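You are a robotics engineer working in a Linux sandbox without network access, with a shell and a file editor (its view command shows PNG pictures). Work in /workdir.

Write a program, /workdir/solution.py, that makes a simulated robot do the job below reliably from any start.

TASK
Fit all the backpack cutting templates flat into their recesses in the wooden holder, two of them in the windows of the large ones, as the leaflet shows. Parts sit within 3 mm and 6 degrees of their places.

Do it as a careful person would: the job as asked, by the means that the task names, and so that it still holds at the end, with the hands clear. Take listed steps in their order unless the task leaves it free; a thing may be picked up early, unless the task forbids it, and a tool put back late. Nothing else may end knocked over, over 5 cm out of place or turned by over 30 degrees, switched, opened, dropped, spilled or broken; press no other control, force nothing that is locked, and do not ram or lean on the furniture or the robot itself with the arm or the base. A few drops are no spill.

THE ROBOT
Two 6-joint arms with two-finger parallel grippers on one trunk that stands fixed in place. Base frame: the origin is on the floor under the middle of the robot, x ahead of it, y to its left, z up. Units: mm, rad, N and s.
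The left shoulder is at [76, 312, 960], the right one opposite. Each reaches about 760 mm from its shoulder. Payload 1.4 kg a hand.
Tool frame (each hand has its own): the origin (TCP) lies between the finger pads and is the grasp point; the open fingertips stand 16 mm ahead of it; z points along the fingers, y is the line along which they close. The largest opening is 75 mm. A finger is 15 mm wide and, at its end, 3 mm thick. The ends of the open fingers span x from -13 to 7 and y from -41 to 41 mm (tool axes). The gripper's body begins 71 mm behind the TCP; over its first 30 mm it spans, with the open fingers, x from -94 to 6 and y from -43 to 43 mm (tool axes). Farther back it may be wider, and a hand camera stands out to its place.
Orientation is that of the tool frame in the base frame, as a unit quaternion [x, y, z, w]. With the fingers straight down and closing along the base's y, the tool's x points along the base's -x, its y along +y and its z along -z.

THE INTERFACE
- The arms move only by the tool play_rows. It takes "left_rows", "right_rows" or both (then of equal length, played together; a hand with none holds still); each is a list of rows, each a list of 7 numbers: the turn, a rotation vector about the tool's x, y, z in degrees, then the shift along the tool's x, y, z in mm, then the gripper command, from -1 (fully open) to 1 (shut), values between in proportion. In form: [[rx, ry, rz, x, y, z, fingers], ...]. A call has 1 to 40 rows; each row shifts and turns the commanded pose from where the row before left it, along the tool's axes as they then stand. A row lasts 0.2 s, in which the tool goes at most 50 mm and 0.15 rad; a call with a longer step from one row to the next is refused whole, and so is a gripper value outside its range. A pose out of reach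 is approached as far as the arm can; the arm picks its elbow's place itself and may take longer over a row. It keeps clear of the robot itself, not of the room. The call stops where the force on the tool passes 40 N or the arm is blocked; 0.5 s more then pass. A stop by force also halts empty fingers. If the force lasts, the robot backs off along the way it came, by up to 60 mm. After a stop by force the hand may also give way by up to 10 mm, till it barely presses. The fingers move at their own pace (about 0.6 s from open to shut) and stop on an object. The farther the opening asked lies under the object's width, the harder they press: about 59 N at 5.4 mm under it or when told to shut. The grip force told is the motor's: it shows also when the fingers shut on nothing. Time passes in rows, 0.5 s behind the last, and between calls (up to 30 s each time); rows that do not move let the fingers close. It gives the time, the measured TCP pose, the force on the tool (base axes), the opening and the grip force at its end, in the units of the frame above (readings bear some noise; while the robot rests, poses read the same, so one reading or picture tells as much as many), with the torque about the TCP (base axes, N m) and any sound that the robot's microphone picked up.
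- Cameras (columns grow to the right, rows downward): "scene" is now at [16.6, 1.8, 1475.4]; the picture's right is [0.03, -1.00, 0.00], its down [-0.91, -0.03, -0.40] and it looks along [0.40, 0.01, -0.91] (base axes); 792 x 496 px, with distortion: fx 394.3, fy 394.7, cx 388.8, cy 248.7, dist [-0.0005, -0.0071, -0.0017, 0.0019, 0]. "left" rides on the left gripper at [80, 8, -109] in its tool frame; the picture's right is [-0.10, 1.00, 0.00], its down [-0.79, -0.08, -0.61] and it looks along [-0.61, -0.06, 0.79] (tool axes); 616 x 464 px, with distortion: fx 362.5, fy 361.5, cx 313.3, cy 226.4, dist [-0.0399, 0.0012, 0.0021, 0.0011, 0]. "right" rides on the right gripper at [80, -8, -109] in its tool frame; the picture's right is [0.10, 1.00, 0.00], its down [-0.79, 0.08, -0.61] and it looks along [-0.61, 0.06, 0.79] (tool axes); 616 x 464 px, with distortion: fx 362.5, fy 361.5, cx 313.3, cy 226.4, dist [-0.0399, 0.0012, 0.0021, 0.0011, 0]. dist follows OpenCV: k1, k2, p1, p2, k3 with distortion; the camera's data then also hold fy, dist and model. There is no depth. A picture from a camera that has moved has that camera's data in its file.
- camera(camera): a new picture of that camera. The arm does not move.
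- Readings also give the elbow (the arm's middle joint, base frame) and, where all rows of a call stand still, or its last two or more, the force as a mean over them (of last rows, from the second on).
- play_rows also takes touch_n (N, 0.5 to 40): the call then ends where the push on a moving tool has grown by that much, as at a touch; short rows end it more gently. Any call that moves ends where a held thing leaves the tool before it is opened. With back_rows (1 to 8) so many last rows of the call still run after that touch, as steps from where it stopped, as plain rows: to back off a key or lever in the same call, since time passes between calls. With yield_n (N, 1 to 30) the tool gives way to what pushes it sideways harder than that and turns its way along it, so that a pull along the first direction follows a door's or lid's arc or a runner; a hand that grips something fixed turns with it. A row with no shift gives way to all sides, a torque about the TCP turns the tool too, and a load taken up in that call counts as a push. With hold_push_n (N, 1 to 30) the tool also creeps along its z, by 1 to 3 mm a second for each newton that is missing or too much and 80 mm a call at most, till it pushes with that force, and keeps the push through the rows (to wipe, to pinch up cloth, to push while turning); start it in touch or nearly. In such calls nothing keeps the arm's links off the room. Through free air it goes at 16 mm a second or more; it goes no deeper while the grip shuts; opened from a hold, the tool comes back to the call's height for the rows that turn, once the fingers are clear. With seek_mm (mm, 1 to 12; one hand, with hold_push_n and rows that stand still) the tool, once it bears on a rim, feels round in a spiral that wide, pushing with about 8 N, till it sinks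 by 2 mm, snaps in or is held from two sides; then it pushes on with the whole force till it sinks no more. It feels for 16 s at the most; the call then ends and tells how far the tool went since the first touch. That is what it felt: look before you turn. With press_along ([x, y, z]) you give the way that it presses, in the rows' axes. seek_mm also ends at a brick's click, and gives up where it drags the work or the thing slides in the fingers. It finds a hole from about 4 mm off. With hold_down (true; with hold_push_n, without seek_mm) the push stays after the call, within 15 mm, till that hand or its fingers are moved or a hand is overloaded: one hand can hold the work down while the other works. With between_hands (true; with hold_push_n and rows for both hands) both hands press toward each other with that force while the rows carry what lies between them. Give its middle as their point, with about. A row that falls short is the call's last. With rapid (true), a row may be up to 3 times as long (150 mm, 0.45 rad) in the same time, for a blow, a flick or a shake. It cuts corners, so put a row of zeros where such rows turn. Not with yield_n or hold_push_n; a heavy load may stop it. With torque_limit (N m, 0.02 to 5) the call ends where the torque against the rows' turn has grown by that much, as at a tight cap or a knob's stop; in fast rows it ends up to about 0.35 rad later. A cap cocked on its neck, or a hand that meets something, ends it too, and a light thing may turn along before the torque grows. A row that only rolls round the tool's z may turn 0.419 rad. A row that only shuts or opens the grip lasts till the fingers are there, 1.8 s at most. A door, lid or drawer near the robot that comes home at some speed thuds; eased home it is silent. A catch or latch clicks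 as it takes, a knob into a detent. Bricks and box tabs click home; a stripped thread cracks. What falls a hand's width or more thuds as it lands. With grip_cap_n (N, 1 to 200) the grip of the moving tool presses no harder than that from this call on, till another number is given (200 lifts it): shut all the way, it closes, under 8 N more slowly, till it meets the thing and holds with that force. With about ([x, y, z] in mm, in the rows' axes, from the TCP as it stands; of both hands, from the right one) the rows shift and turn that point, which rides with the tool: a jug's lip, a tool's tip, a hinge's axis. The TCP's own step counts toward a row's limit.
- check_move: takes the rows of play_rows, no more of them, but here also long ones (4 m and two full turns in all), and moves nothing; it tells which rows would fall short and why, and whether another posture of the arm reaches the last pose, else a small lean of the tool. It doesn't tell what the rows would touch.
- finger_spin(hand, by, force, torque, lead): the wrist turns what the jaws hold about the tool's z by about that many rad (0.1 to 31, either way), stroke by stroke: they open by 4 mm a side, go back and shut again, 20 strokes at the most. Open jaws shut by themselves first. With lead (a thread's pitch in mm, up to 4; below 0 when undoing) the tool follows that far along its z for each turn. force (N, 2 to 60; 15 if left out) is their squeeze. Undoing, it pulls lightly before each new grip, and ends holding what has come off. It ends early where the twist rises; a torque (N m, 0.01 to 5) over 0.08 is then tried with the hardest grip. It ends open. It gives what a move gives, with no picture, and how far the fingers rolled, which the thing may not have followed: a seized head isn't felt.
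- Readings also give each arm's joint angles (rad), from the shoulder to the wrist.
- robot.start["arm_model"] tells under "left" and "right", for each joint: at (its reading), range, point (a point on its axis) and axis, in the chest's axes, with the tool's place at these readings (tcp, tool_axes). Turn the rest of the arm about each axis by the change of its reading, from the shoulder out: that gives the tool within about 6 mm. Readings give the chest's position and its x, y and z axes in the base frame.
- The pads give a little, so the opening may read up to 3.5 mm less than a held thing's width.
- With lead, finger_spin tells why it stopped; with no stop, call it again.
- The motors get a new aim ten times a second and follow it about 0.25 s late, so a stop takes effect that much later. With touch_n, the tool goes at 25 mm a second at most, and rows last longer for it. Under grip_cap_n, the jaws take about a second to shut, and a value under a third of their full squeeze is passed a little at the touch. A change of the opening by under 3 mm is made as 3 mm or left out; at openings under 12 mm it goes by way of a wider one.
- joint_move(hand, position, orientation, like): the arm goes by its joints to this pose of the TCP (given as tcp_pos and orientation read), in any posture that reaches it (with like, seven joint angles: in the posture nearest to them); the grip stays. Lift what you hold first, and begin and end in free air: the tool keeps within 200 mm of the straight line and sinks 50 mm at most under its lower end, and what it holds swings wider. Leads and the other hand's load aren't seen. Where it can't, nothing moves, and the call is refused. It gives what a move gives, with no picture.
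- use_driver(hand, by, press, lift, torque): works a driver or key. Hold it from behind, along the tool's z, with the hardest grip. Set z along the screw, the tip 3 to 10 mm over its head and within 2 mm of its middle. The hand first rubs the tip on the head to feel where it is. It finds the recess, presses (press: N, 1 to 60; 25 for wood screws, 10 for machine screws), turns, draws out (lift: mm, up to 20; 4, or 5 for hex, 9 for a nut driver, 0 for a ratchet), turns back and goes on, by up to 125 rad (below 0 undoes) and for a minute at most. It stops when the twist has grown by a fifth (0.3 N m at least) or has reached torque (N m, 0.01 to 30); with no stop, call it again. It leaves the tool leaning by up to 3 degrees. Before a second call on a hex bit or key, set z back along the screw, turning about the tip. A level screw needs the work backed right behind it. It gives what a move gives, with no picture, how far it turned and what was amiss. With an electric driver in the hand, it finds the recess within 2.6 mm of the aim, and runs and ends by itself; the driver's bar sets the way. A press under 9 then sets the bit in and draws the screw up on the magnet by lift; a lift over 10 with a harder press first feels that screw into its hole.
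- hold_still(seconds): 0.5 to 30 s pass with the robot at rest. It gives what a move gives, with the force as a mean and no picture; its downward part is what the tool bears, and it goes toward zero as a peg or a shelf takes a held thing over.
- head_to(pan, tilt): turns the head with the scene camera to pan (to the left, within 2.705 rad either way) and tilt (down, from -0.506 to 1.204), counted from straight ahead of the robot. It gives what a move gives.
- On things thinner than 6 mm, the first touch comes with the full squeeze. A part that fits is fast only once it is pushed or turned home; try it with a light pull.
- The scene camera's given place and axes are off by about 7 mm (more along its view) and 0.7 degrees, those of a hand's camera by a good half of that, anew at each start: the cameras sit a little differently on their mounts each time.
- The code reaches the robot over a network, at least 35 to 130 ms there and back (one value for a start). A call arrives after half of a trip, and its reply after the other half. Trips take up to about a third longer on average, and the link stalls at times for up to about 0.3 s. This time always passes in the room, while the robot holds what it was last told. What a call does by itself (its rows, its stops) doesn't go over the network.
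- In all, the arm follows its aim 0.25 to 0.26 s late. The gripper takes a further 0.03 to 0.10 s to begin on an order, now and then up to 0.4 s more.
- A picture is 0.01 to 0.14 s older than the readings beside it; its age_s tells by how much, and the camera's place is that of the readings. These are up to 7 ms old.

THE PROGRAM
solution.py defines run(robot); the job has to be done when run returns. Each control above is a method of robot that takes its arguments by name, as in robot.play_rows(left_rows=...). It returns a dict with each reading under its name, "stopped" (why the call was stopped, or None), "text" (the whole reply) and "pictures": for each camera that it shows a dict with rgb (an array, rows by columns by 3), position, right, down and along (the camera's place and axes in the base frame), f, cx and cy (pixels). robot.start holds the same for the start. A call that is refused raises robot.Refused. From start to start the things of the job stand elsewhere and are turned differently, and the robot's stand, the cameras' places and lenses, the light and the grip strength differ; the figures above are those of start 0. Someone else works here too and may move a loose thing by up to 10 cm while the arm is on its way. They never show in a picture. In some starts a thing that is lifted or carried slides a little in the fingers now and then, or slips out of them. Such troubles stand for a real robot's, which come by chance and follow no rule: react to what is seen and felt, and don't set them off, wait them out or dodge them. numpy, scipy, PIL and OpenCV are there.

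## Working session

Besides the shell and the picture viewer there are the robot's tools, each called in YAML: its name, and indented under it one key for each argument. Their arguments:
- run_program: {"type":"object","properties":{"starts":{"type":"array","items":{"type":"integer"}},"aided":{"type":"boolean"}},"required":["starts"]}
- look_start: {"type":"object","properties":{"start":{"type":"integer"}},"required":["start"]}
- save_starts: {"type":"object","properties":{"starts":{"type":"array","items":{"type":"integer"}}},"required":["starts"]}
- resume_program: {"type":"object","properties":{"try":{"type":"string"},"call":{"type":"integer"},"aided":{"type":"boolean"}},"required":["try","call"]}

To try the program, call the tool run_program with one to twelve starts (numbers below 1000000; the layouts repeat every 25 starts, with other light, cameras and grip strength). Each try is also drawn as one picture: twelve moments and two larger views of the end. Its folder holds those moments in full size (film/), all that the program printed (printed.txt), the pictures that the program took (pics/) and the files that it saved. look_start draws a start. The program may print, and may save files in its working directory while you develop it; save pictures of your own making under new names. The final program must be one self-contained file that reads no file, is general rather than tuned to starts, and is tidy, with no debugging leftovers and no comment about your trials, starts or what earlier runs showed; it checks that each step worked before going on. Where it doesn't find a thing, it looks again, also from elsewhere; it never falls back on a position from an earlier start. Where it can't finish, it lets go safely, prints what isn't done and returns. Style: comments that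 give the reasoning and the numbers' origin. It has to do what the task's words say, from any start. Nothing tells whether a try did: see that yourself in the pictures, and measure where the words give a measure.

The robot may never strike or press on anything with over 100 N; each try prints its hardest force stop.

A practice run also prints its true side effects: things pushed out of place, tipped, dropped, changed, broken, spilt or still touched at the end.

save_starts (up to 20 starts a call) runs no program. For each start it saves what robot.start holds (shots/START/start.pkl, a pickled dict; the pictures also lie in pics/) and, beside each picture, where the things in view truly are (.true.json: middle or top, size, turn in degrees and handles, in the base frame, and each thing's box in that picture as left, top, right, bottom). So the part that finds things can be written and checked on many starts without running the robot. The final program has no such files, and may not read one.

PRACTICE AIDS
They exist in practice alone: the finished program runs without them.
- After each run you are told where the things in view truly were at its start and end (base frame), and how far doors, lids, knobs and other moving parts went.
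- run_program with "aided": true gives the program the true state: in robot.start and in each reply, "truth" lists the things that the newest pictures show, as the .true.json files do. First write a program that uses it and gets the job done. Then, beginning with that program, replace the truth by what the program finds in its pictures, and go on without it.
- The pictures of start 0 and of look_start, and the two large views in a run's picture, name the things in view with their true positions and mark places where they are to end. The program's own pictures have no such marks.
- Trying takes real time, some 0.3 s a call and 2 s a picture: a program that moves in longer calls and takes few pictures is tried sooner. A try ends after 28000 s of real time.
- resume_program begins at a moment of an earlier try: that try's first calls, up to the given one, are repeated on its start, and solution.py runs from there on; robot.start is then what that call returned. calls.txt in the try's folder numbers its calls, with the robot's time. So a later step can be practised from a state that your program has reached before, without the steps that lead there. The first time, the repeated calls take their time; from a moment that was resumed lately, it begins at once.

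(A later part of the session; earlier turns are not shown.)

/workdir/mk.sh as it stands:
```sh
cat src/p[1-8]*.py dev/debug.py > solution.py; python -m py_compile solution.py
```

View /workdir/v/c1.png

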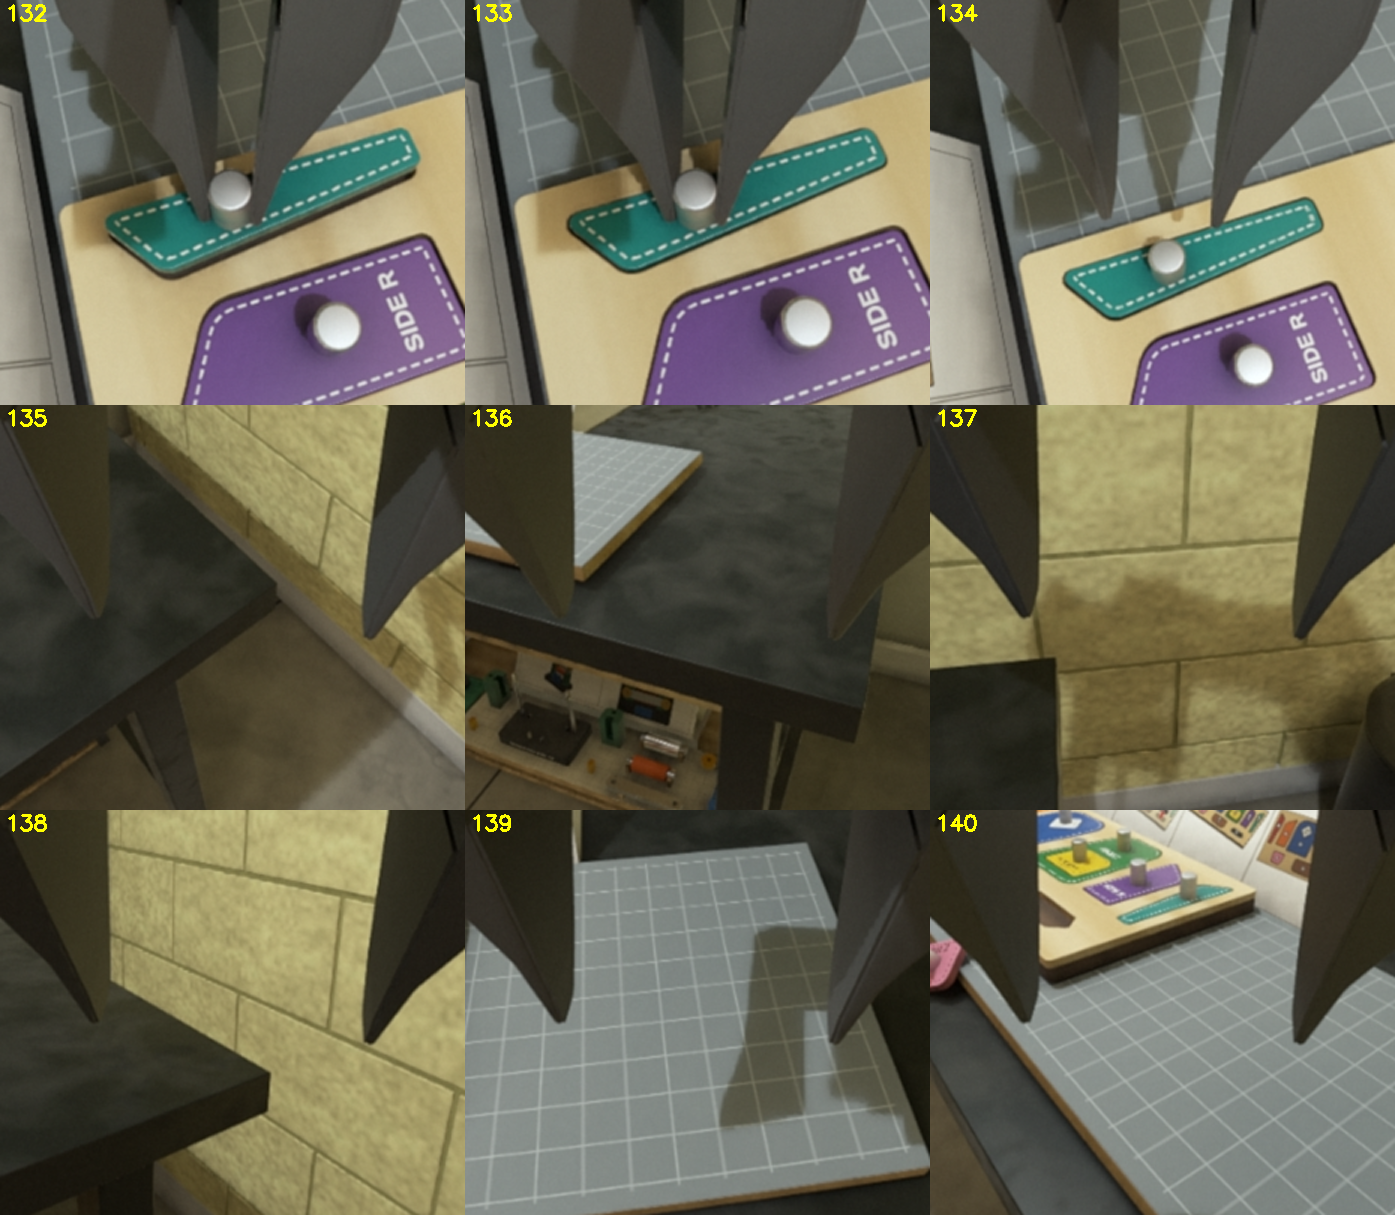

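```bash
cd /workdir; sh mk.sh; wc -l src/*.py; cat src/p1_math.py src/p2_shapes.py
```

```text
  138 src/p1_math.py
  248 src/p2_shapes.py
  211 src/p3_vision.py
  105 src/p4_room.py
  187 src/p5_arm.py
  138 src/p6_find.py
  176 src/p7_plan.py
  467 src/p8_job.py
 1670 total
"""Fit the eleven backpack templates into the wooden holder, in the order of the leaflet.

Lengths are mm and angles rad. A pose is a 4x4 matrix; most helpers also take stacks of them.
"""
import cv2
import numpy as np
from scipy.spatial import ConvexHull
from scipy.spatial.transform import Rotation

DEG = np.pi / 180
RNG = np.random.default_rng(1)


# ---------------------------------------------------------------------------------------- poses

def rot(axis, angle):
    angle = np.asarray(angle, float)
    T = np.zeros(angle.shape + (4, 4))
    i, j = (axis + 1) % 3, (axis + 2) % 3
    T[..., axis, axis] = T[..., 3, 3] = 1
    T[..., i, i] = T[..., j, j] = np.cos(angle)
    T[..., j, i] = np.sin(angle)
    T[..., i, j] = -np.sin(angle)
    return T


def shift(*p):
    p = np.asarray(p[0], float) if len(p) == 1 else np.stack(np.broadcast_arrays(*p), -1)
    T = np.zeros(p.shape[:-1] + (4, 4)) + np.eye(4)
    T[..., :3, 3] = p
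    return T


def transposed(M):
    return np.swapaxes(M, -1, -2)


def inv(T):
    out = np.zeros_like(T)
    out[..., :3, :3] = transposed(T[..., :3, :3])
    out[..., :3, 3:] = -out[..., :3, :3] @ T[..., :3, 3:]
    out[..., 3, 3] = 1
    return out


def to_pose(v):
    """Shift and rotation vector (six numbers) as a pose."""
    v = np.asarray(v, float)
    T = shift(v[..., :3])
    T[..., :3, :3] = Rotation.from_rotvec(v[..., 3:].reshape(-1, 3)).as_matrix().reshape(v.shape[:-1] + (3, 3))
    return T


def to_six(T):
    turn = Rotation.from_matrix(T[..., :3, :3].reshape(-1, 3, 3)).as_rotvec().reshape(T.shape[:-2] + (3,))
    return np.concatenate([T[..., :3, 3], turn], -1)


def carry(T, points):
    return np.asarray(points, float) @ transposed(T[..., :3, :3]) + T[..., None, :3, 3]


def norm(v):
    return np.linalg.norm(v, axis=-1)


def unit(v):
    return v / (norm(v)[..., None] + 1e-9)


def at_height(xy, z):
    return np.concatenate([xy, np.zeros(xy.shape[:-1] + (1,)) + z], -1)


def heading(T):
    return np.arctan2(T[..., 1, 0] - T[..., 0, 1], T[..., 0, 0] + T[..., 1, 1])


def lean(T):
    """Angle between a pose's z and the vertical."""
    return np.arccos(np.clip(T[..., 2, 2], -1, 1))


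def spread(mm, degrees):
    """Standard deviations of a pose's six numbers; each argument is one value or three."""
    return np.r_[np.ones(3) * mm, np.ones(3) * degrees * DEG]


def grid(*axes):
    return np.stack(np.meshgrid(*axes, indexing="ij"), -1).reshape(-1, len(axes))


# ----------------------------------------------------------------------------------- kinematics
# Link lengths and joint ranges are those of robot.start["arm_model"]. The third reading of each
# arm is a fixed joint and is left out. The right arm (side -1) mirrors the left (side +1).

JOINT_LOW = np.array([-2.583, -1.536, 0.035, -1.536, 0.035, -2.059])
JOINT_HIGH = np.array([3.019, 2.059, 3.054, 1.536, 3.107, 2.059])
UPPER_ARM, FOREARM, WRIST_DROP = 264.0, np.array([245.0, 0.0, 60.0]), 74.0
WRIST_TO_TCP = np.array([-44.0, 0.0, -166.35])
STRAIGHT_ELBOW = np.arctan2(FOREARM[2], FOREARM[0])
DOWN = rot(1, np.pi)   # the tool with its fingers straight down and its camera on the robot's side


def shoulder(side):
    return np.array([60.0, 300.0 * side, 960.0])


def forward(side, q):
    quarter = np.pi / 2
    return (shift(shoulder(side)) @ rot(2, -side * q[..., 0]) @ shift(20, 0, 0) @ rot(1, q[..., 1])
            @ shift(0, 0, UPPER_ARM) @ rot(1, q[..., 2] - quarter) @ shift(FOREARM)
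            @ rot(1, q[..., 3] - quarter) @ shift(0, 0, -WRIST_DROP) @ rot(0, side * (q[..., 4] - quarter))
            @ rot(2, side * q[..., 5]) @ shift(WRIST_TO_TCP) @ rot(1, np.pi))


def backward(side, T):
    """Joint angles (elbow up) for tool poses. Out of reach, the elbow comes out straight."""
    flange = T @ rot(1, np.pi)
    wrist = flange[..., :3, 3] - flange[..., :3, :3] @ WRIST_TO_TCP - shoulder(side)
    azimuth = np.arctan2(wrist[..., 1], wrist[..., 0])
    R = rot(2, -azimuth) @ flange
    pitch = np.arctan2(R[..., 0, 2], R[..., 2, 2])
    swing = -np.arcsin(np.clip(R[..., 1, 2], -1, 1))
    roll = np.arctan2(R[..., 1, 0], R[..., 1, 1])
    out = norm(wrist[..., :2]) - 20 + WRIST_DROP * np.sin(pitch)
    up = wrist[..., 2] + WRIST_DROP * np.cos(pitch)
    fore = norm(FOREARM)
    bend = np.arccos(np.clip((out ** 2 + up ** 2 - UPPER_ARM ** 2 - fore ** 2) / (2 * UPPER_ARM * fore), -1, 1))
    lift = np.arctan2(out, up) - np.arctan2(fore * np.sin(bend), UPPER_ARM + fore * np.cos(bend))
    elbow = bend + STRAIGHT_ELBOW
    return np.stack([-side * azimuth, lift, elbow, pitch + np.pi - lift - elbow,
                     side * swing + np.pi / 2, side * roll], -1)


def slack(q):
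    """How far in rad joint angles are from any limit. Within 0.25 rad of straight, the elbow adds no reach."""
    return np.minimum(np.minimum(q - JOINT_LOW, JOINT_HIGH - q).min(-1), (q[..., 2] - STRAIGHT_ELBOW - 0.25) / 2)

# --------------------------------------------------------------------------------------- shapes
# All sizes were measured in close pictures of the set. An outline is a list of corners
# (x, y, radius), counter-clockwise. The holder's frame has its origin in the middle of its top
# face, x along its length and y toward the row of tall recesses.

PLATE, KNOB_TOP, KNOB_RADIUS = 6.0, 24.0, 6.0   # the recesses are as deep as a plate is thick
GAP = 0.72                                      # between a template and the wall of its recess
STITCH_INSET = 3.0
HOLDER_SIZE, HOLDER_HEIGHT = np.array([352.0, 176.0]), 18.0
BOARD_SIZE, BOARD_HEIGHT = np.array([800.0, 220.0]), 18.0        # the cutting board under the holder
LEAFLET_SIZE, LEAFLET_LEAN = np.array([420.0, 297.0]), 27 * DEG  # it stands behind the board, leaning back

# What a point of a model looks like across its edge.
FALLING, ANY_STEP, LIGHT_LINE, DARK_LINE = range(4)
WHITE, BLACK = "white", "black"


class Outline:
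    """A convex polygon with rounded corners."""

    def __init__(self, corners, grow=0.0):
        corners = np.array(corners, float)
        self.along = unit(np.roll(corners[:, :2], -1, 0) - corners[:, :2])
        self.out = np.c_[self.along[:, 1], -self.along[:, 0]]
        before = np.roll(self.out, 1, 0)
        mitre = (before + self.out) / (1 + (before * self.out).sum(1))[:, None]
        self.radius = np.maximum(corners[:, 2] + grow, 0.01)
        self.centre = corners[:, :2] + (grow - self.radius)[:, None] * mitre
        fine, normal = self.sample(1.5)
        self.normals, first = np.unique(normal.round(3), axis=0, return_index=True)
        self.limits = (fine[first] * self.normals).sum(1)

    def sample(self, step):
        """Evenly spaced points on the outline and their outward normals."""
        angle = np.unwrap(np.arctan2(*np.r_[self.out[-1:], self.out].T[::-1]))
        ends = np.c_[angle[:-1], angle[1:]]
        sides = ((np.roll(self.centre, -1, 0) - self.centre) * self.along).sum(1)
        run = np.r_[0, np.cumsum(np.c_[self.radius * np.diff(angle), np.maximum(sides, 1e-6)].ravel())]
        count = max(8, round(run[-1] / step))
        s = (np.arange(count) + 0.5) * run[-1] / count
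        piece = np.searchsorted(run, s) - 1
        i, straight = piece // 2, piece % 2
        a = np.interp(s, run, np.r_[ends.ravel(), angle[-1]])
        normal = np.c_[np.cos(a), np.sin(a)]
        slide = straight * (s - run[piece])
        return self.centre[i] + self.radius[i, None] * normal + slide[:, None] * self.along[i], normal

    def outside(self, xy):
        """Distance from the outline, below zero inside it."""
        return (xy @ self.normals.T - self.limits).max(-1)


def rectangle(size, radius):
    return Outline([(x * size[0] / 2, y * size[1] / 2, radius) for x, y in ((-1, -1), (1, -1), (1, 1), (-1, 1))])


def moved(corners, dx, dy):
    return [(x + dx, y + dy, r) for x, y, r in corners]


def mirrored(corners):
    return [(-x, y, r) for x, y, r in corners[::-1]]


def tangents(normal):
    return at_height(np.stack([-normal[..., 1], normal[..., 0]], -1), 0)


def joined(count, pieces):
    """Stack pieces (points, directions, kind, weights) of an edge model for `count` poses."""
    sizes = [p[0].shape[-2] for p in pieces]
    points, directions = (np.concatenate([np.broadcast_to(p[k], (count, n, 3)) for p, n in zip(pieces, sizes)], 1)
                          for k in (0, 1))
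    weights = np.concatenate([np.broadcast_to(p[3], (count, n)) for p, n in zip(pieces, sizes)], 1)
    return points, directions, np.repeat([p[2] for p in pieces], sizes), weights.astype(float)


class Template:
    """One template. Its frame lies on its underside, with z along the knob."""

    def __init__(self, name, colour, corners, knob, slot, window=None, turns=1, stitch=LIGHT_LINE, host=None):
        self.name, self.colour, self.turns, self.stitch_kind, self.host = name, colour, turns, stitch, host
        self.corners = moved(corners, -knob[0], -knob[1])
        self.outline = Outline(self.corners)
        self.stitch = Outline(self.corners, -STITCH_INSET)
        self.window = window and Outline(moved(window, -knob[0], -knob[1]), GAP)
        self.seat = shift(slot[0] + knob[0], slot[1] + knob[1], -PLATE)
        self.recess = Outline(moved(corners, *slot), GAP)
        xy = grid(*[np.arange(-80, 80, 3.0) + 1.5] * 2)
        self.face = xy[self.covers(xy)]
        self.middle = np.r_[self.face.mean(0), PLATE / 2]
        xy = grid(*[np.arange(-80, 80, np.sqrt(len(self.face) / 10))] * 2)
        xy = xy[self.covers(xy, -0.3)]
        self.inner = at_height(xy, 1 + (PLATE - 2) * (np.arange(len(xy)) % 2)[:, None])
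        self.rim = self.outline.sample(3)[0]
        self.size = norm(self.rim - self.middle[:2]).max()
        ring = KNOB_RADIUS * rot(2, np.arange(12) * np.pi / 6)[:, :2, 0]
        self.plate_points = np.r_[at_height(self.rim, 0), at_height(self.rim, PLATE)]
        self.knob_points = np.concatenate([at_height(ring, z) for z in (PLATE, 12, 18, KNOB_TOP)])
        self.points = np.r_[self.plate_points, self.knob_points]
        self.hull = ConvexHull(self.points)
        self.samples, self.grasps = {}, None
        self.pose = None      # where it was last seen or put, in the world; None while it is lost
        self.hints = []       # places to look first
        self.failures = []    # tool poses with which it could not be taken or seated
        self.seated = False

    def covers(self, xy, margin=0.0):
        inside = self.outline.outside(xy) < margin
        return inside & (self.window.outside(xy) > -margin) if self.window else inside

    def attitudes(self, count):
        """Random ways to lie other than flat: leaning on an edge, or toppled onto a face of the hull."""
        a, b, c = np.moveaxis(self.points[self.hull.simplices], 1, 0)
        normals = self.hull.equations[:, :3]
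        area = norm(np.cross(b - a, c - a)) * (normals[:, 2] > -0.9)
        toppled = normals[RNG.choice(len(area), count // 2, p=area / area.sum())]
        tilt = np.r_[np.arccos(-toppled[:, 2]), RNG.uniform(8, 65, count // 2) * DEG]
        toward = np.r_[np.arctan2(toppled[:, 1], toppled[:, 0]), RNG.uniform(0, 2 * np.pi, count // 2)]
        return RNG.permutation(rot(2, RNG.uniform(0, 2 * np.pi, len(tilt))) @ rot(1, tilt) @ rot(2, -toward))

    def edges(self, eye, step, upper=1.0, lower=1.0):
        """The edges that show from each of the points `eye`, given in the template's frame.

        `upper` and `lower` weigh the plate's two rims against the stitching and the knob.
        """
        if step not in self.samples:
            spacing = step * np.sqrt(self.size / 30)
            rims = [self.outline.sample(spacing)]
            if self.window:
                xy, normal = self.window.sample(spacing)
                rims.append((xy, -normal))
            ring = rot(2, np.linspace(0, 2 * np.pi, max(8, round(38 / step)), endpoint=False))[:, :2, 0]
            self.samples[step] = [np.concatenate(a) for a in zip(*rims)], self.stitch.sample(spacing), ring
        (rim, out), (seam, seam_out), ring = self.samples[step]
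        height = eye[:, 2:]
        facing = ((eye[:, None, :2] - rim) * out).sum(-1) > 0
        above, below = height > PLATE, height < 0
        across = tangents(unit(eye[:, None, :2]))[..., :2] * KNOB_RADIUS
        levels = np.arange(PLATE + 4, KNOB_TOP - 1, step)[:, None]
        flanks = np.concatenate([at_height(s * across + 0 * levels, levels) for s in (1, -1)], 1)
        # An edge against the background always shows; one between two faces only in some light.
        points, directions, kinds, weights = joined(len(eye), [
            (at_height(rim, PLATE), tangents(out), ANY_STEP, upper * np.where(above & facing, 0.3, above | facing)),
            (at_height(rim, 0), tangents(out), ANY_STEP, lower * np.where(below & facing, 0.3, below | facing)),
            (at_height(seam, PLATE), tangents(seam_out), self.stitch_kind, unit(eye)[:, 2:] > 0.25),
            (at_height(ring * KNOB_RADIUS, KNOB_TOP - 0.2), tangents(ring), ANY_STEP,
             0.6 * ((height > KNOB_TOP) | (eye[:, :2] @ ring.T > 0))),
            (flanks, np.array([0, 0, 1.0]), ANY_STEP, 0.6 * (np.abs(unit(eye)[:, 2:]) < 0.9))])
        sight = unit(eye[:, None] - points)
        on_knob = points[..., 2] > PLATE + 1
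        nearest = -(points[..., :2] * sight[..., :2]).sum(-1) / (norm(sight[..., :2]) ** 2 + 1e-6)
        nearest = np.clip(nearest, 0, (KNOB_TOP + 1 - points[..., 2]) / np.maximum(sight[..., 2], 1e-3))
        passing = points + nearest[..., None] * sight
        behind_knob = ~on_knob & (norm(passing[..., :2]) < KNOB_RADIUS + 1) & (passing[..., 2] > PLATE - 1)
        weights[behind_knob] = 0
        if (height < PLATE).any():
            down = (PLATE / 2 - points[..., 2]) / np.minimum(sight[..., 2], -1e-3)
            crossing = (points + down[..., None] * sight)[on_knob][:, :2]
            weights[on_knob] *= ~self.covers(crossing, 1.5)
        return points, directions, kinds, weights

    def top_edges(self, eye, step):
        """What shows of a template that is sunk in its recess."""
        return self.edges(eye, step, lower=0)

    def marks(self, eye, step):
        """Stitching and knob, which tell a template from an empty recess of its shape."""
        return self.edges(eye, step, upper=0, lower=0)


def make_templates():
    """The set, in the order of the leaflet. A colour is a hue in degrees and a strength, see CHROMA."""
    gusset = [(-18, -45, 3), (18, -45, 3), (18, 45, 3), (-18, 24.5, 8)]
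    strap = [(-11, -50, 3), (2, -50, 3), (11, 34, 3), (-11, 50, 3)]
    patch = [(0, -19, 3.5), (19, 0, 3.5), (0, 19, 3.5), (-19, 0, 3.5)]
    pocket = [(-25, -20, 3), (25, -20, 3), (25, 20, 15), (-25, 20, 15)]
    front = Template("front panel", (173, 0.3), [(-39, -52, 10), (39, -52, 10), (31, 52, 20), (-31, 52, 20)],
                     (0, 26), (48, 26), window=moved(pocket, 0, -19))
    back = Template("back panel", (-114, 0.27), [(-39, -52, 3), (39, -52, 3), (39, 52, 26), (-39, 52, 26)],
                    (0, -20), (-48, 26), window=moved(patch, 0, 22))
    return [
        front, back,
        Template("lash patch", WHITE, patch, (0, 0), (-48, 48), turns=4, stitch=DARK_LINE, host=back),
        Template("front pocket", (83, 0.65), pocket, (0, 0), (48, 7), stitch=DARK_LINE, host=front),
        Template("left gusset", (65, 0.7), gusset, (0, -6), (-115, 26)),
        Template("right gusset", (-38, 0.22), mirrored(gusset), (0, -6), (115, 26)),
        Template("left strap", (36, 0.62), strap, (-1, 10), (-154, 26)),
        Template("right strap", (-153, 0.5), mirrored(strap), (1, 10), (154, 26)),
        Template("handle", BLACK, [(-26, -11, 2), (26, -11, 2), (36, 0, 2), (26, 11, 2), (-26, 11, 2),
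                                          (-36, 0, 2)], (0, 0), (110, -58), turns=2),
        Template("side pocket", (3, 0.22), [(-17, -17, 8), (17, -17, 8), (22, 17, 2), (-22, 17, 2)],
                 (0, 0), (-105, -58), stitch=DARK_LINE),
        Template("bag floor", (54, 0.3), [(-39, -19, 14), (39, -19, 14), (39, 19, 3), (-39, 19, 3)],
                 (0, 0), (0, -58))]


class Holder:
    """The holder's edges, and points on its light top and in its dark recesses."""

    def __init__(self, templates):
        self.outline, self.templates = rectangle(HOLDER_SIZE, 6), templates
        self.cut = [t for t in templates if not t.host]
        xy = grid(np.arange(-173, 174, 7.2), np.arange(-84, 85, 7.0))
        distance = np.min([t.recess.outside(xy) for t in self.cut], 0)
        clear = np.abs(distance) > 1.5
        self.face, self.shade = at_height(xy[clear], 0), np.sign(distance[clear])
        self.pose = None

    def edges(self, eye, step):
        xy, out = self.outline.sample(step)
        facing = ((eye[:, None, :2] - xy) * out).sum(-1) > 0
        pieces = [(at_height(xy, 0), tangents(out), ANY_STEP, np.where(facing, 0.3, 0.7))]
        for t in self.cut:
            xy, out = t.recess.sample(step)
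            wall_hidden = ((eye[:, None, :2] - xy) * out).sum(-1) > 0
            pieces.append((at_height(xy, 0), tangents(out), FALLING, np.where(wall_hidden, 1.0, 0.5)))
        return joined(len(eye), pieces)


def sheet_edges(size):
    """The outline of a light rectangle on a darker ground."""
    xy, out = rectangle(size, 1).sample(8)
    return lambda eye, step: joined(len(eye), [(at_height(xy, 0), tangents(-out), FALLING, 1)])


# One finger in the tool frame, with y counted from its pad. The first list follows its outline
# as the hand camera sees it; the others are hulls of its lower and upper half.
FINGER_OUTLINE = np.array([(7.2, 22.15, -46.3), (7.0, 7.45, -10.5), (7.1, 2.53, 16.8), (6.4, 0.07, 16.2),
                           (-3.8, 0.1, 16.3), (-16.4, 0, 1.5), (-41.5, 1.6, -26.5)])
FINGER_WAIST = [(x, y, -10.5) for x in (7, -28) for y in (0, 7.5)]
FINGER_HULLS = [np.array(FINGER_WAIST + [(x, y, 16.5) for x in (7, -4.2) for y in (0, 2.6)]),
                np.array(FINGER_WAIST + [(7, 22.5, -46), (7, 25.5, -56), (7, 25, -66), (7, 0, -66), (-56, 0, -36),
                                         (-94, 0, -53), (-94, 25, -60)])]


def both_fingers(points, opening):
    return [(points + [0, opening / 2, 0]) * [1, side, 1] for side in (1, -1)]


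def finger_edges(opening):
    pieces = []
    for line in both_fingers(FINGER_OUTLINE, opening):
        for a, b, count in zip(line, line[1:], (24, 14, 2, 5, 10, 14)):
            pieces.append((np.linspace(a, b, count + 2)[1:-1], unit(b - a), ANY_STEP, 1))
    return lambda eye, step: joined(len(eye), pieces)
```

```bash
cd /workdir; cat src/p3_vision.py src/p4_room.py
```

```text
# --------------------------------------------------------------------------------------- vision

def sample(image, uv):
    """Interpolated values of an image at any array of pixel positions, zero outside it."""
    flat = uv.reshape(-1, 2).astype("f4")
    rows = np.r_[flat, np.zeros((-len(flat) % 2048, 2), "f4")].reshape(-1, 2048, 2)
    values = cv2.remap(image, rows, None, cv2.INTER_LINEAR)
    return values.reshape((-1,) + image.shape[2:])[:len(flat)].reshape(uv.shape[:-1] + image.shape[2:])


def blur(image, sigma):
    return cv2.GaussianBlur(image.astype("f4"), (0, 0), sigma)


def disc(diameter):
    return cv2.getStructuringElement(cv2.MORPH_ELLIPSE, (int(diameter) | 1,) * 2)


class View:
    """A picture, with a mask of the pixels that nothing known hides."""

    def __init__(self, picture, thinnest=5):
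        self.picture, self.rgb = picture, picture["rgb"]
        # On a log scale an edge is as strong in shadow as in light; the 30 keeps grain out of black.
        self.log = np.log(blur(self.rgb, 0.6) + 30)
        # The board's grid and the stitching are thin light lines; steps are sought with them wiped out.
        self.solid = cv2.morphologyEx(self.log, cv2.MORPH_OPEN, disc(thinnest))
        dx, dy = (cv2.Sobel(self.solid, -1, *order) for order in ((1, 0), (0, 1)))
        xx, xy, yy = (blur(m.sum(2), 1.0) for m in (dx * dx, dx * dy, dy * dy))
        self.grain = np.stack([xx - yy, 2 * xy], -1) / (xx + yy + 1e-6)[..., None]
        self.contrast = np.sqrt((xx + yy) / 3) / 4
        self.free = np.ones(self.rgb.shape[:2], "f4")
        self.pose = shift(picture["position"])
        axes = np.stack([picture["right"], picture["down"], picture["along"]], 1)
        self.pose[:3, :3] = Rotation.from_matrix(axes).as_matrix()

    def project(self, points):
        """Pixels of points in the camera's frame. Points behind it land far outside the picture."""
        p = self.picture
        depth = np.maximum(points[..., 2], 1)
        x, y = np.clip(points[..., 0] / depth, -2, 2), np.clip(points[..., 1] / depth, -2, 2)
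        x = np.where(depth > 1, x, 2)
        k1, k2, p1, p2, k3 = p.get("dist", (0,) * 5)
        r2 = np.minimum(x * x + y * y, 2.5)
        radial = 1 + r2 * (k1 + r2 * (k2 + r2 * k3))
        return np.stack([p["f"] * (x * radial + 2 * p1 * x * y + p2 * (r2 + 2 * x * x)) + p["cx"],
                         p.get("fy", p["f"]) * (y * radial + p1 * (r2 + 2 * y * y) + 2 * p2 * x * y) + p["cy"]], -1)

    def pixels(self, world_points):
        return self.project(carry(inv(self.pose), world_points))

    def ray(self, uv):
        """The direction in the world that a pixel looks along."""
        p = self.picture
        ray = np.r_[(uv - [p["cx"], p["cy"]]) / p["f"], 1]
        ray[:2] += (uv - self.project(100 * ray)) / p["f"]
        return self.pose[:3, :3] @ ray

    def hide(self, points, margin=2):
        """Mask the hull of points given in the camera's frame."""
        points = points[points[:, 2] > 10]
        if len(points) > 2:
            hull = cv2.convexHull(self.project(points).round().astype("i4"))
            cv2.fillConvexPoly(self.free, hull, 0)
            cv2.polylines(self.free, [hull], True, 0, 2 * margin)

    def measure(self, T, edges, reach, step):
        """For poses T of a model in the camera's frame, seek each edge point within `reach` pixels.

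        Gives the offsets found, how clear each edge is (0 to 1), the points' weights, and the
        derivative of the offsets by a small move of the model in its own frame.
        """
        points, directions, kinds, weights = edges(inv(T)[:, :3, 3], step)
        seen = carry(T, points)
        uv = self.project(seen)
        directions = directions @ transposed(T[:, :3, :3])
        along = unit(self.project(seen + 0.1 * directions) - uv)
        weights = weights * np.sqrt(1.001 - (directions * unit(seen)).sum(-1) ** 2)   # foreshortening
        across = np.stack([-along[..., 1], along[..., 0]], -1)
        hidden = np.minimum(sample(self.free, uv + 2 * across), sample(self.free, uv - 2 * across)) < 0.99
        live = (weights > 0) & ~hidden
        offset, clear = np.zeros(live.shape), np.zeros(live.shape)
        if live.any():
            offset[live], clear[live] = self.seek_edges(uv[live], across[live], (kinds + 0 * live)[live], reach)
        depth = np.maximum(seen[..., 2:], 10)
        gradient = np.concatenate([across, -(across * seen[..., :2]).sum(-1, keepdims=True) / depth], -1)
        gradient = gradient * self.picture["f"] / depth @ T[:, :3, :3]
        slope = np.concatenate([gradient, np.cross(points, gradient)], -1)
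        return offset, clear, weights * live, slope, weights.sum(1)

    def seek_edges(self, uv, across, kinds, reach):
        steps = np.arange(-reach - 3, reach + 4, dtype="f4")
        line = uv.astype("f4")[:, None] + across.astype("f4")[:, None] * steps[:, None]
        solid = kinds <= ANY_STEP
        colour = np.empty(line.shape[:2] + (3,), "f4")
        for which, image in ((solid, self.solid), (~solid, self.log)):
            if which.any():
                colour[which] = sample(image, line[which])
        grey = (colour[..., 0] + colour[..., 1] + colour[..., 2]) / 3
        response = grey[:, 3:-1] - grey[:, 1:-3]
        pick = kinds == ANY_STEP
        change = colour[pick, 3:-1] - colour[pick, 1:-3]
        response[pick] = np.sqrt(np.einsum("ijk,ijk->ij", change, change) / 3)
        for kind, sign in ((LIGHT_LINE, 1), (DARK_LINE, -1)):
            g = sign * grey[kinds == kind]
            rise, fall = g[:, 2:-2] - g[:, :-4], g[:, 2:-2] - g[:, 4:]
            response[kinds == kind] = np.minimum((rise + fall) / 2, 3 * np.maximum(np.minimum(rise, fall), 0) + 0.03)
        steps, middle = steps[3:-3], response[:, 1:-1]
        peak = (middle >= response[:, :-2]) & (middle > response[:, 2:]) & (sample(self.free, line[:, 3:-3]) > 0.99)
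        # Beyond about 6 % of contrast, nearness counts for more than strength.
        merit = np.maximum(middle, 0) * peak
        merit = merit / (merit + 0.06) * np.exp(-0.5 * (steps / reach) ** 2)
        best, rows = merit.argmax(1), np.arange(len(uv))
        a, b, c = (response[rows, best + k] for k in range(3))
        offset = steps[best] + np.clip(0.5 * (a - c) / np.minimum(a - 2 * b + c, -1e-6), -0.5, 0.5)
        # A step counts only if it runs the model's way: `grain` holds its doubled angle.
        doubled = np.stack([across[:, 0] ** 2 - across[:, 1] ** 2, 2 * across[:, 0] * across[:, 1]], -1)
        parallel = (sample(self.grain, uv + offset[:, None] * across) * doubled).sum(1)
        parallel = np.where(solid, np.clip((parallel - 0.7 + 0.1 * reach) / 0.25, 0, 1), 1)
        return offset, np.clip((b - 0.015) / 0.05, 0, 1) * parallel * (merit.max(1) > 0)

    def score(self, T, edges, step, tolerance=0.7):
        """The share of a model's visible edges that lie where they belong, and the share that is visible."""
        offset, clear, weights, _, whole = self.measure(T, edges, 3, step)
        hits = weights * clear * np.exp(-0.5 * (offset / tolerance) ** 2)
        return hits.sum(1) / (0.9 * weights.sum(1) + 0.1 * whole + 1), weights.mean(1)

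    def fit(self, T, edges, reaches, step, prior, anchor=None):
        """Draw poses T onto the picture's edges; `prior` is the inverse covariance about `anchor`."""
        anchor = T if anchor is None else anchor
        for reach in reaches:
            offset, clear, weights, slope, _ = self.measure(T, edges, reach, step)
            pull = (to_six(inv(anchor) @ T) @ prior)[..., None]
            move, noise = np.zeros((len(T), 6, 1)), 0.25 * reach
            for _ in range(3):
                miss = (offset - (slope @ move)[..., 0]) / noise
                weighted = transposed(slope * (weights * clear / (1 + miss ** 2) ** 2 / noise ** 2 / 2)[..., None])
                move = np.linalg.solve(weighted @ slope + prior, weighted @ offset[..., None] - pull)
            T = T @ to_pose(move[..., 0])
        return T

    def sift(self, guesses, anchors, edges, prior, reaches, step, judge):
        """Fit many guesses coarsely: the poses, and what `judge` makes of their scores."""
        poses, merits = [], []
        for i in range(0, len(guesses), 200):
            poses.append(self.fit(guesses[i:i + 200], edges, reaches, step, prior, anchors[i:i + 200]))
            merits.append(judge(poses[-1], *self.score(poses[-1], edges, step, 1.2)))
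        return np.concatenate(poses), np.concatenate(merits)

    def best_fit(self, guesses, edges, prior, anchor=None, step=1.5, judge=lambda T, share, visible: share):
        """Fit many guesses coarsely and the best few finely: the best pose and its score."""
        anchors = guesses if anchor is None else np.broadcast_to(anchor, guesses.shape)
        for keep, reaches, spacing in ((40, (8, 8, 6, 4), 3 * step), (6, (5, 4, 3), 2 * step)):
            if len(guesses) > keep:
                guesses, merits = self.sift(guesses, anchors, edges, prior, reaches, spacing, judge)
                order = np.argsort(-merits)[:keep]
                guesses, anchors = guesses[order], anchors[order]
        T = self.fit(guesses, edges, (4, 3, 2, 2), step, prior, anchors)
        scores = judge(T, *self.score(T, edges, step))
        best = scores.argmax()
        return T[best], scores[best]

    def refit(self, edges, expected, possible, count, step=1.5):
        """Fit a model whose pose in the world is roughly known; `possible` are samples of what it may be."""
        camera = inv(self.pose)
        prior = np.linalg.inv(np.cov(to_six(inv(expected) @ possible).T))
        T, score = self.best_fit(camera @ np.r_[expected[None], possible[:count]], edges, prior, camera @ expected, step)
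        return self.pose @ T, score


def firm(deviations):
    return np.diag(np.asarray(deviations, float) ** -2)


def scatter(count, mm, degrees):
    """Random small moves."""
    return to_pose(RNG.normal(size=(count, 6)) * spread(np.array(mm), np.array(degrees)))


def find_mount(view, nominal, opening):
    """The camera's true place on the hand, from the outline of the open fingers."""
    # The mounts scatter by 2 mm sideways, 4 mm along the view and 0.2 degrees.
    steps = np.arange(-6, 7, 2.0)
    guesses = inv(nominal @ shift(grid(steps, steps, np.arange(-12, 13, 4.0))))
    T, score = view.best_fit(guesses, finger_edges(opening), firm(spread(4, 0.2)), inv(nominal))
    return inv(T), score


def holder_likeness(view, holder, T):
    """For poses T in the camera's frame, the correlation of the picture with the holder's pattern."""
    grey, out = blur(view.log.mean(2), 1.0), []
    for i in range(0, len(T), 1000):
        uv = view.project(carry(T[i:i + 1000], holder.face))
        weight = (sample(view.free, uv) > 0.99) + 1e-6
        share = weight.mean(1)
        weight /= weight.sum(1, keepdims=True)
        a, b = (v - (weight * v).sum(1, keepdims=True) for v in (sample(grey, uv), holder.shade))
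        out.append((weight * a * b).sum(1) * np.minimum(1, share / 0.3)
                   / np.sqrt(((weight * a * a).sum(1) + 0.01) * ((weight * b * b).sum(1) + 0.01)))
    return np.concatenate(out)


def search_holder(view, holder, guesses, jitter):
    """Breed the likeliest of many rough poses; `jitter` holds typical errors of theirs."""
    for scale in (0.5, 0.35, 0.25, 0.15, 0.1, 0):
        guesses = guesses[np.argsort(-holder_likeness(view, holder, guesses))[:50]]
        if scale:
            guesses = np.r_[guesses, np.repeat(guesses, 20, 0) @ to_pose(scale * RNG.permutation(jitter)[:1000])]
    return guesses[:24]



# ------------------------------------------------------------------------------------ the room

def hull_cloud(corners, spacing):
    """Points on the surface of a convex body, about `spacing` apart."""
    corners = np.array(corners, float)
    points = []
    for a, b, c in corners[ConvexHull(corners).simplices]:
        n = int(max(norm(b - a), norm(c - a), norm(c - b)) / spacing) + 1
        points += [a + (b - a) * i / n + (c - a) * j / n for i in range(n + 1) for j in range(n + 1 - i)]
    points = np.r_[corners, points]
    first = np.unique((points / spacing).round(), axis=0, return_index=True)[1]
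    return points[np.union1d(first, np.arange(len(corners)))]


TIP_CLOUD, ROOT_CLOUD = hull_cloud(FINGER_HULLS[0], 5), hull_cloud(FINGER_HULLS[1], 14)
# The gripper's body, the camera, and the wrist's motors.
BODY_CLOUD = np.concatenate([hull_cloud(grid(*box), 30) for box in (
    ((-94, 7), (-43, 43), (-101, -62)), ((72, 106), (-22, 22), (-136, -100)), ((-85, 0), (-42, 42), (-270, -101)))])


def hand_clouds(opening):
    """Points on the ends of the fingers, and on the rest of the hand."""
    roots = both_fingers(ROOT_CLOUD[ROOT_CLOUD[:, 2] < -12], opening)
    return np.concatenate(both_fingers(TIP_CLOUD, opening)), np.concatenate(roots + [BODY_CLOUD])


class Room:
    """Height maps of the work place.

    `ground` is table, board and holder, `footing` the part of it that surely bears a thing, and
    `near` and `far` are all that stands in the way, widened by 2 and by 10 mm.
    """

    CELL, ORIGIN, SHAPE = 2.0, np.array([0.0, -1000.0]), (600, 1000)

    def __init__(self, holder, board, leaflet, templates):
        self.cells = self.ORIGIN + self.CELL * grid(*map(np.arange, self.SHAPE)).reshape(self.SHAPE + (2,))
        self.board, self.leaflet, self.table = board, leaflet, board[2, 3] - BOARD_HEIGHT
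        self.levels = holder.pose[2, 3], board[2, 3], self.table
        self.ground = np.full(self.SHAPE, self.table, "f4")
        self.ground[(np.abs(self.local(board)) < BOARD_SIZE / 2).all(-1)] = board[2, 3]
        xy = self.local(holder.pose)
        on_holder = (np.abs(xy) < HOLDER_SIZE / 2).all(-1)
        self.ground[on_holder] = holder.pose[2, 3]
        footing, things = self.ground.copy(), self.ground.copy()
        for t in holder.templates:
            if not t.seated:
                footing[on_holder] -= PLATE * (t.recess.outside(xy[on_holder]) < 0)
        # The leaflet is known only from the scene camera, so it gets a margin of 15 to 20 mm.
        x, y = np.moveaxis(self.local(leaflet) + [0, 20], -1, 0)
        behind = (np.abs(x) < LEAFLET_SIZE[0] / 2 + 15) & (y > 0)
        things[behind] = np.maximum(things[behind], self.table + np.minimum(y[behind] / np.tan(LEAFLET_LEAN), 300))
        for t in templates:
            if t.pose is not None:
                body = carry(t.pose, np.r_[t.points, at_height(t.face, PLATE), [(0, 0, KNOB_TOP)]])
                np.maximum.at(things, self.index(body), body[:, 2])
        self.footing = cv2.erode(footing, disc(3))
        self.near, self.far = cv2.dilate(things, disc(3)), cv2.dilate(things, disc(11))
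        xy = grid(np.arange(-450, 451, 10.0), np.arange(-140, 141, 10.0))
        around = carry(board, at_height(xy, 0))
        self.plain = around[self.far[self.index(around)] < board[2, 3] + 1]

    def local(self, pose):
        return (self.cells - pose[:2, 3]) @ pose[:2, :2]

    def index(self, points):
        cell = np.clip(((points[..., :2] - self.ORIGIN) / self.CELL).round().astype(int), 0, np.array(self.SHAPE) - 1)
        return cell[..., 0], cell[..., 1]

    def height(self, points):
        return self.ground[self.index(points)]

    def may_lie(self, point):
        """Whether a point is on the table within a hand's length of the board, and not on the leaflet."""
        x, y, _ = carry(inv(self.board), point[None])[0]
        aside, behind, _ = carry(inv(self.leaflet), point[None])[0]
        return abs(x) < 620 and -200 < y < 260 and (behind < 0 or abs(aside) > LEAFLET_SIZE[0] / 2 + 10)

    def above(self, poses, cloud, heights):
        points = carry(poses, cloud)
        return (points[..., 2] - heights[self.index(points)]).min(-1)

    def clearance(self, tools, opening):
        """Free height under the ends of the fingers, and under the rest of the hand."""
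        tips, rest = hand_clouds(opening)
        return self.above(tools, tips, self.near), self.above(tools, rest, self.far)

    def resting_places(self, t, attitude):
        """Poses in this attitude that board or holder bear safely, with 10 mm free all round."""
        x, y, turn = grid(np.arange(-380, 381, 12.0), np.arange(-95, 96, 12.0), np.arange(0, 360, 15) * DEG).T
        body = np.r_[t.plate_points[::3], at_height(t.face[::3], 0), t.knob_points[::3]]
        body = carry(attitude, body)
        poses = self.board @ shift(x, y, 0) @ rot(2, turn)
        cells = self.index(carry(poses, body))
        level = self.far[cells].max(1)
        borne = self.footing[cells] > level[:, None] - 1
        good = borne.all(1)
        if lean(attitude) == 0:
            # A flat plate may bridge and overhang, if it is borne on every side of its middle.
            sides = (body - t.middle) @ rot(2, np.arange(8) * np.pi / 4)[:, :3, 0].T > 0.3 * t.size
            good |= (borne.astype("f4") @ sides > 1).all(1)
        good &= level > self.table + 1
        return shift(0, 0, level[good] - self.board[2, 3] - body[:, 2].min()) @ poses[good] @ attitude
```

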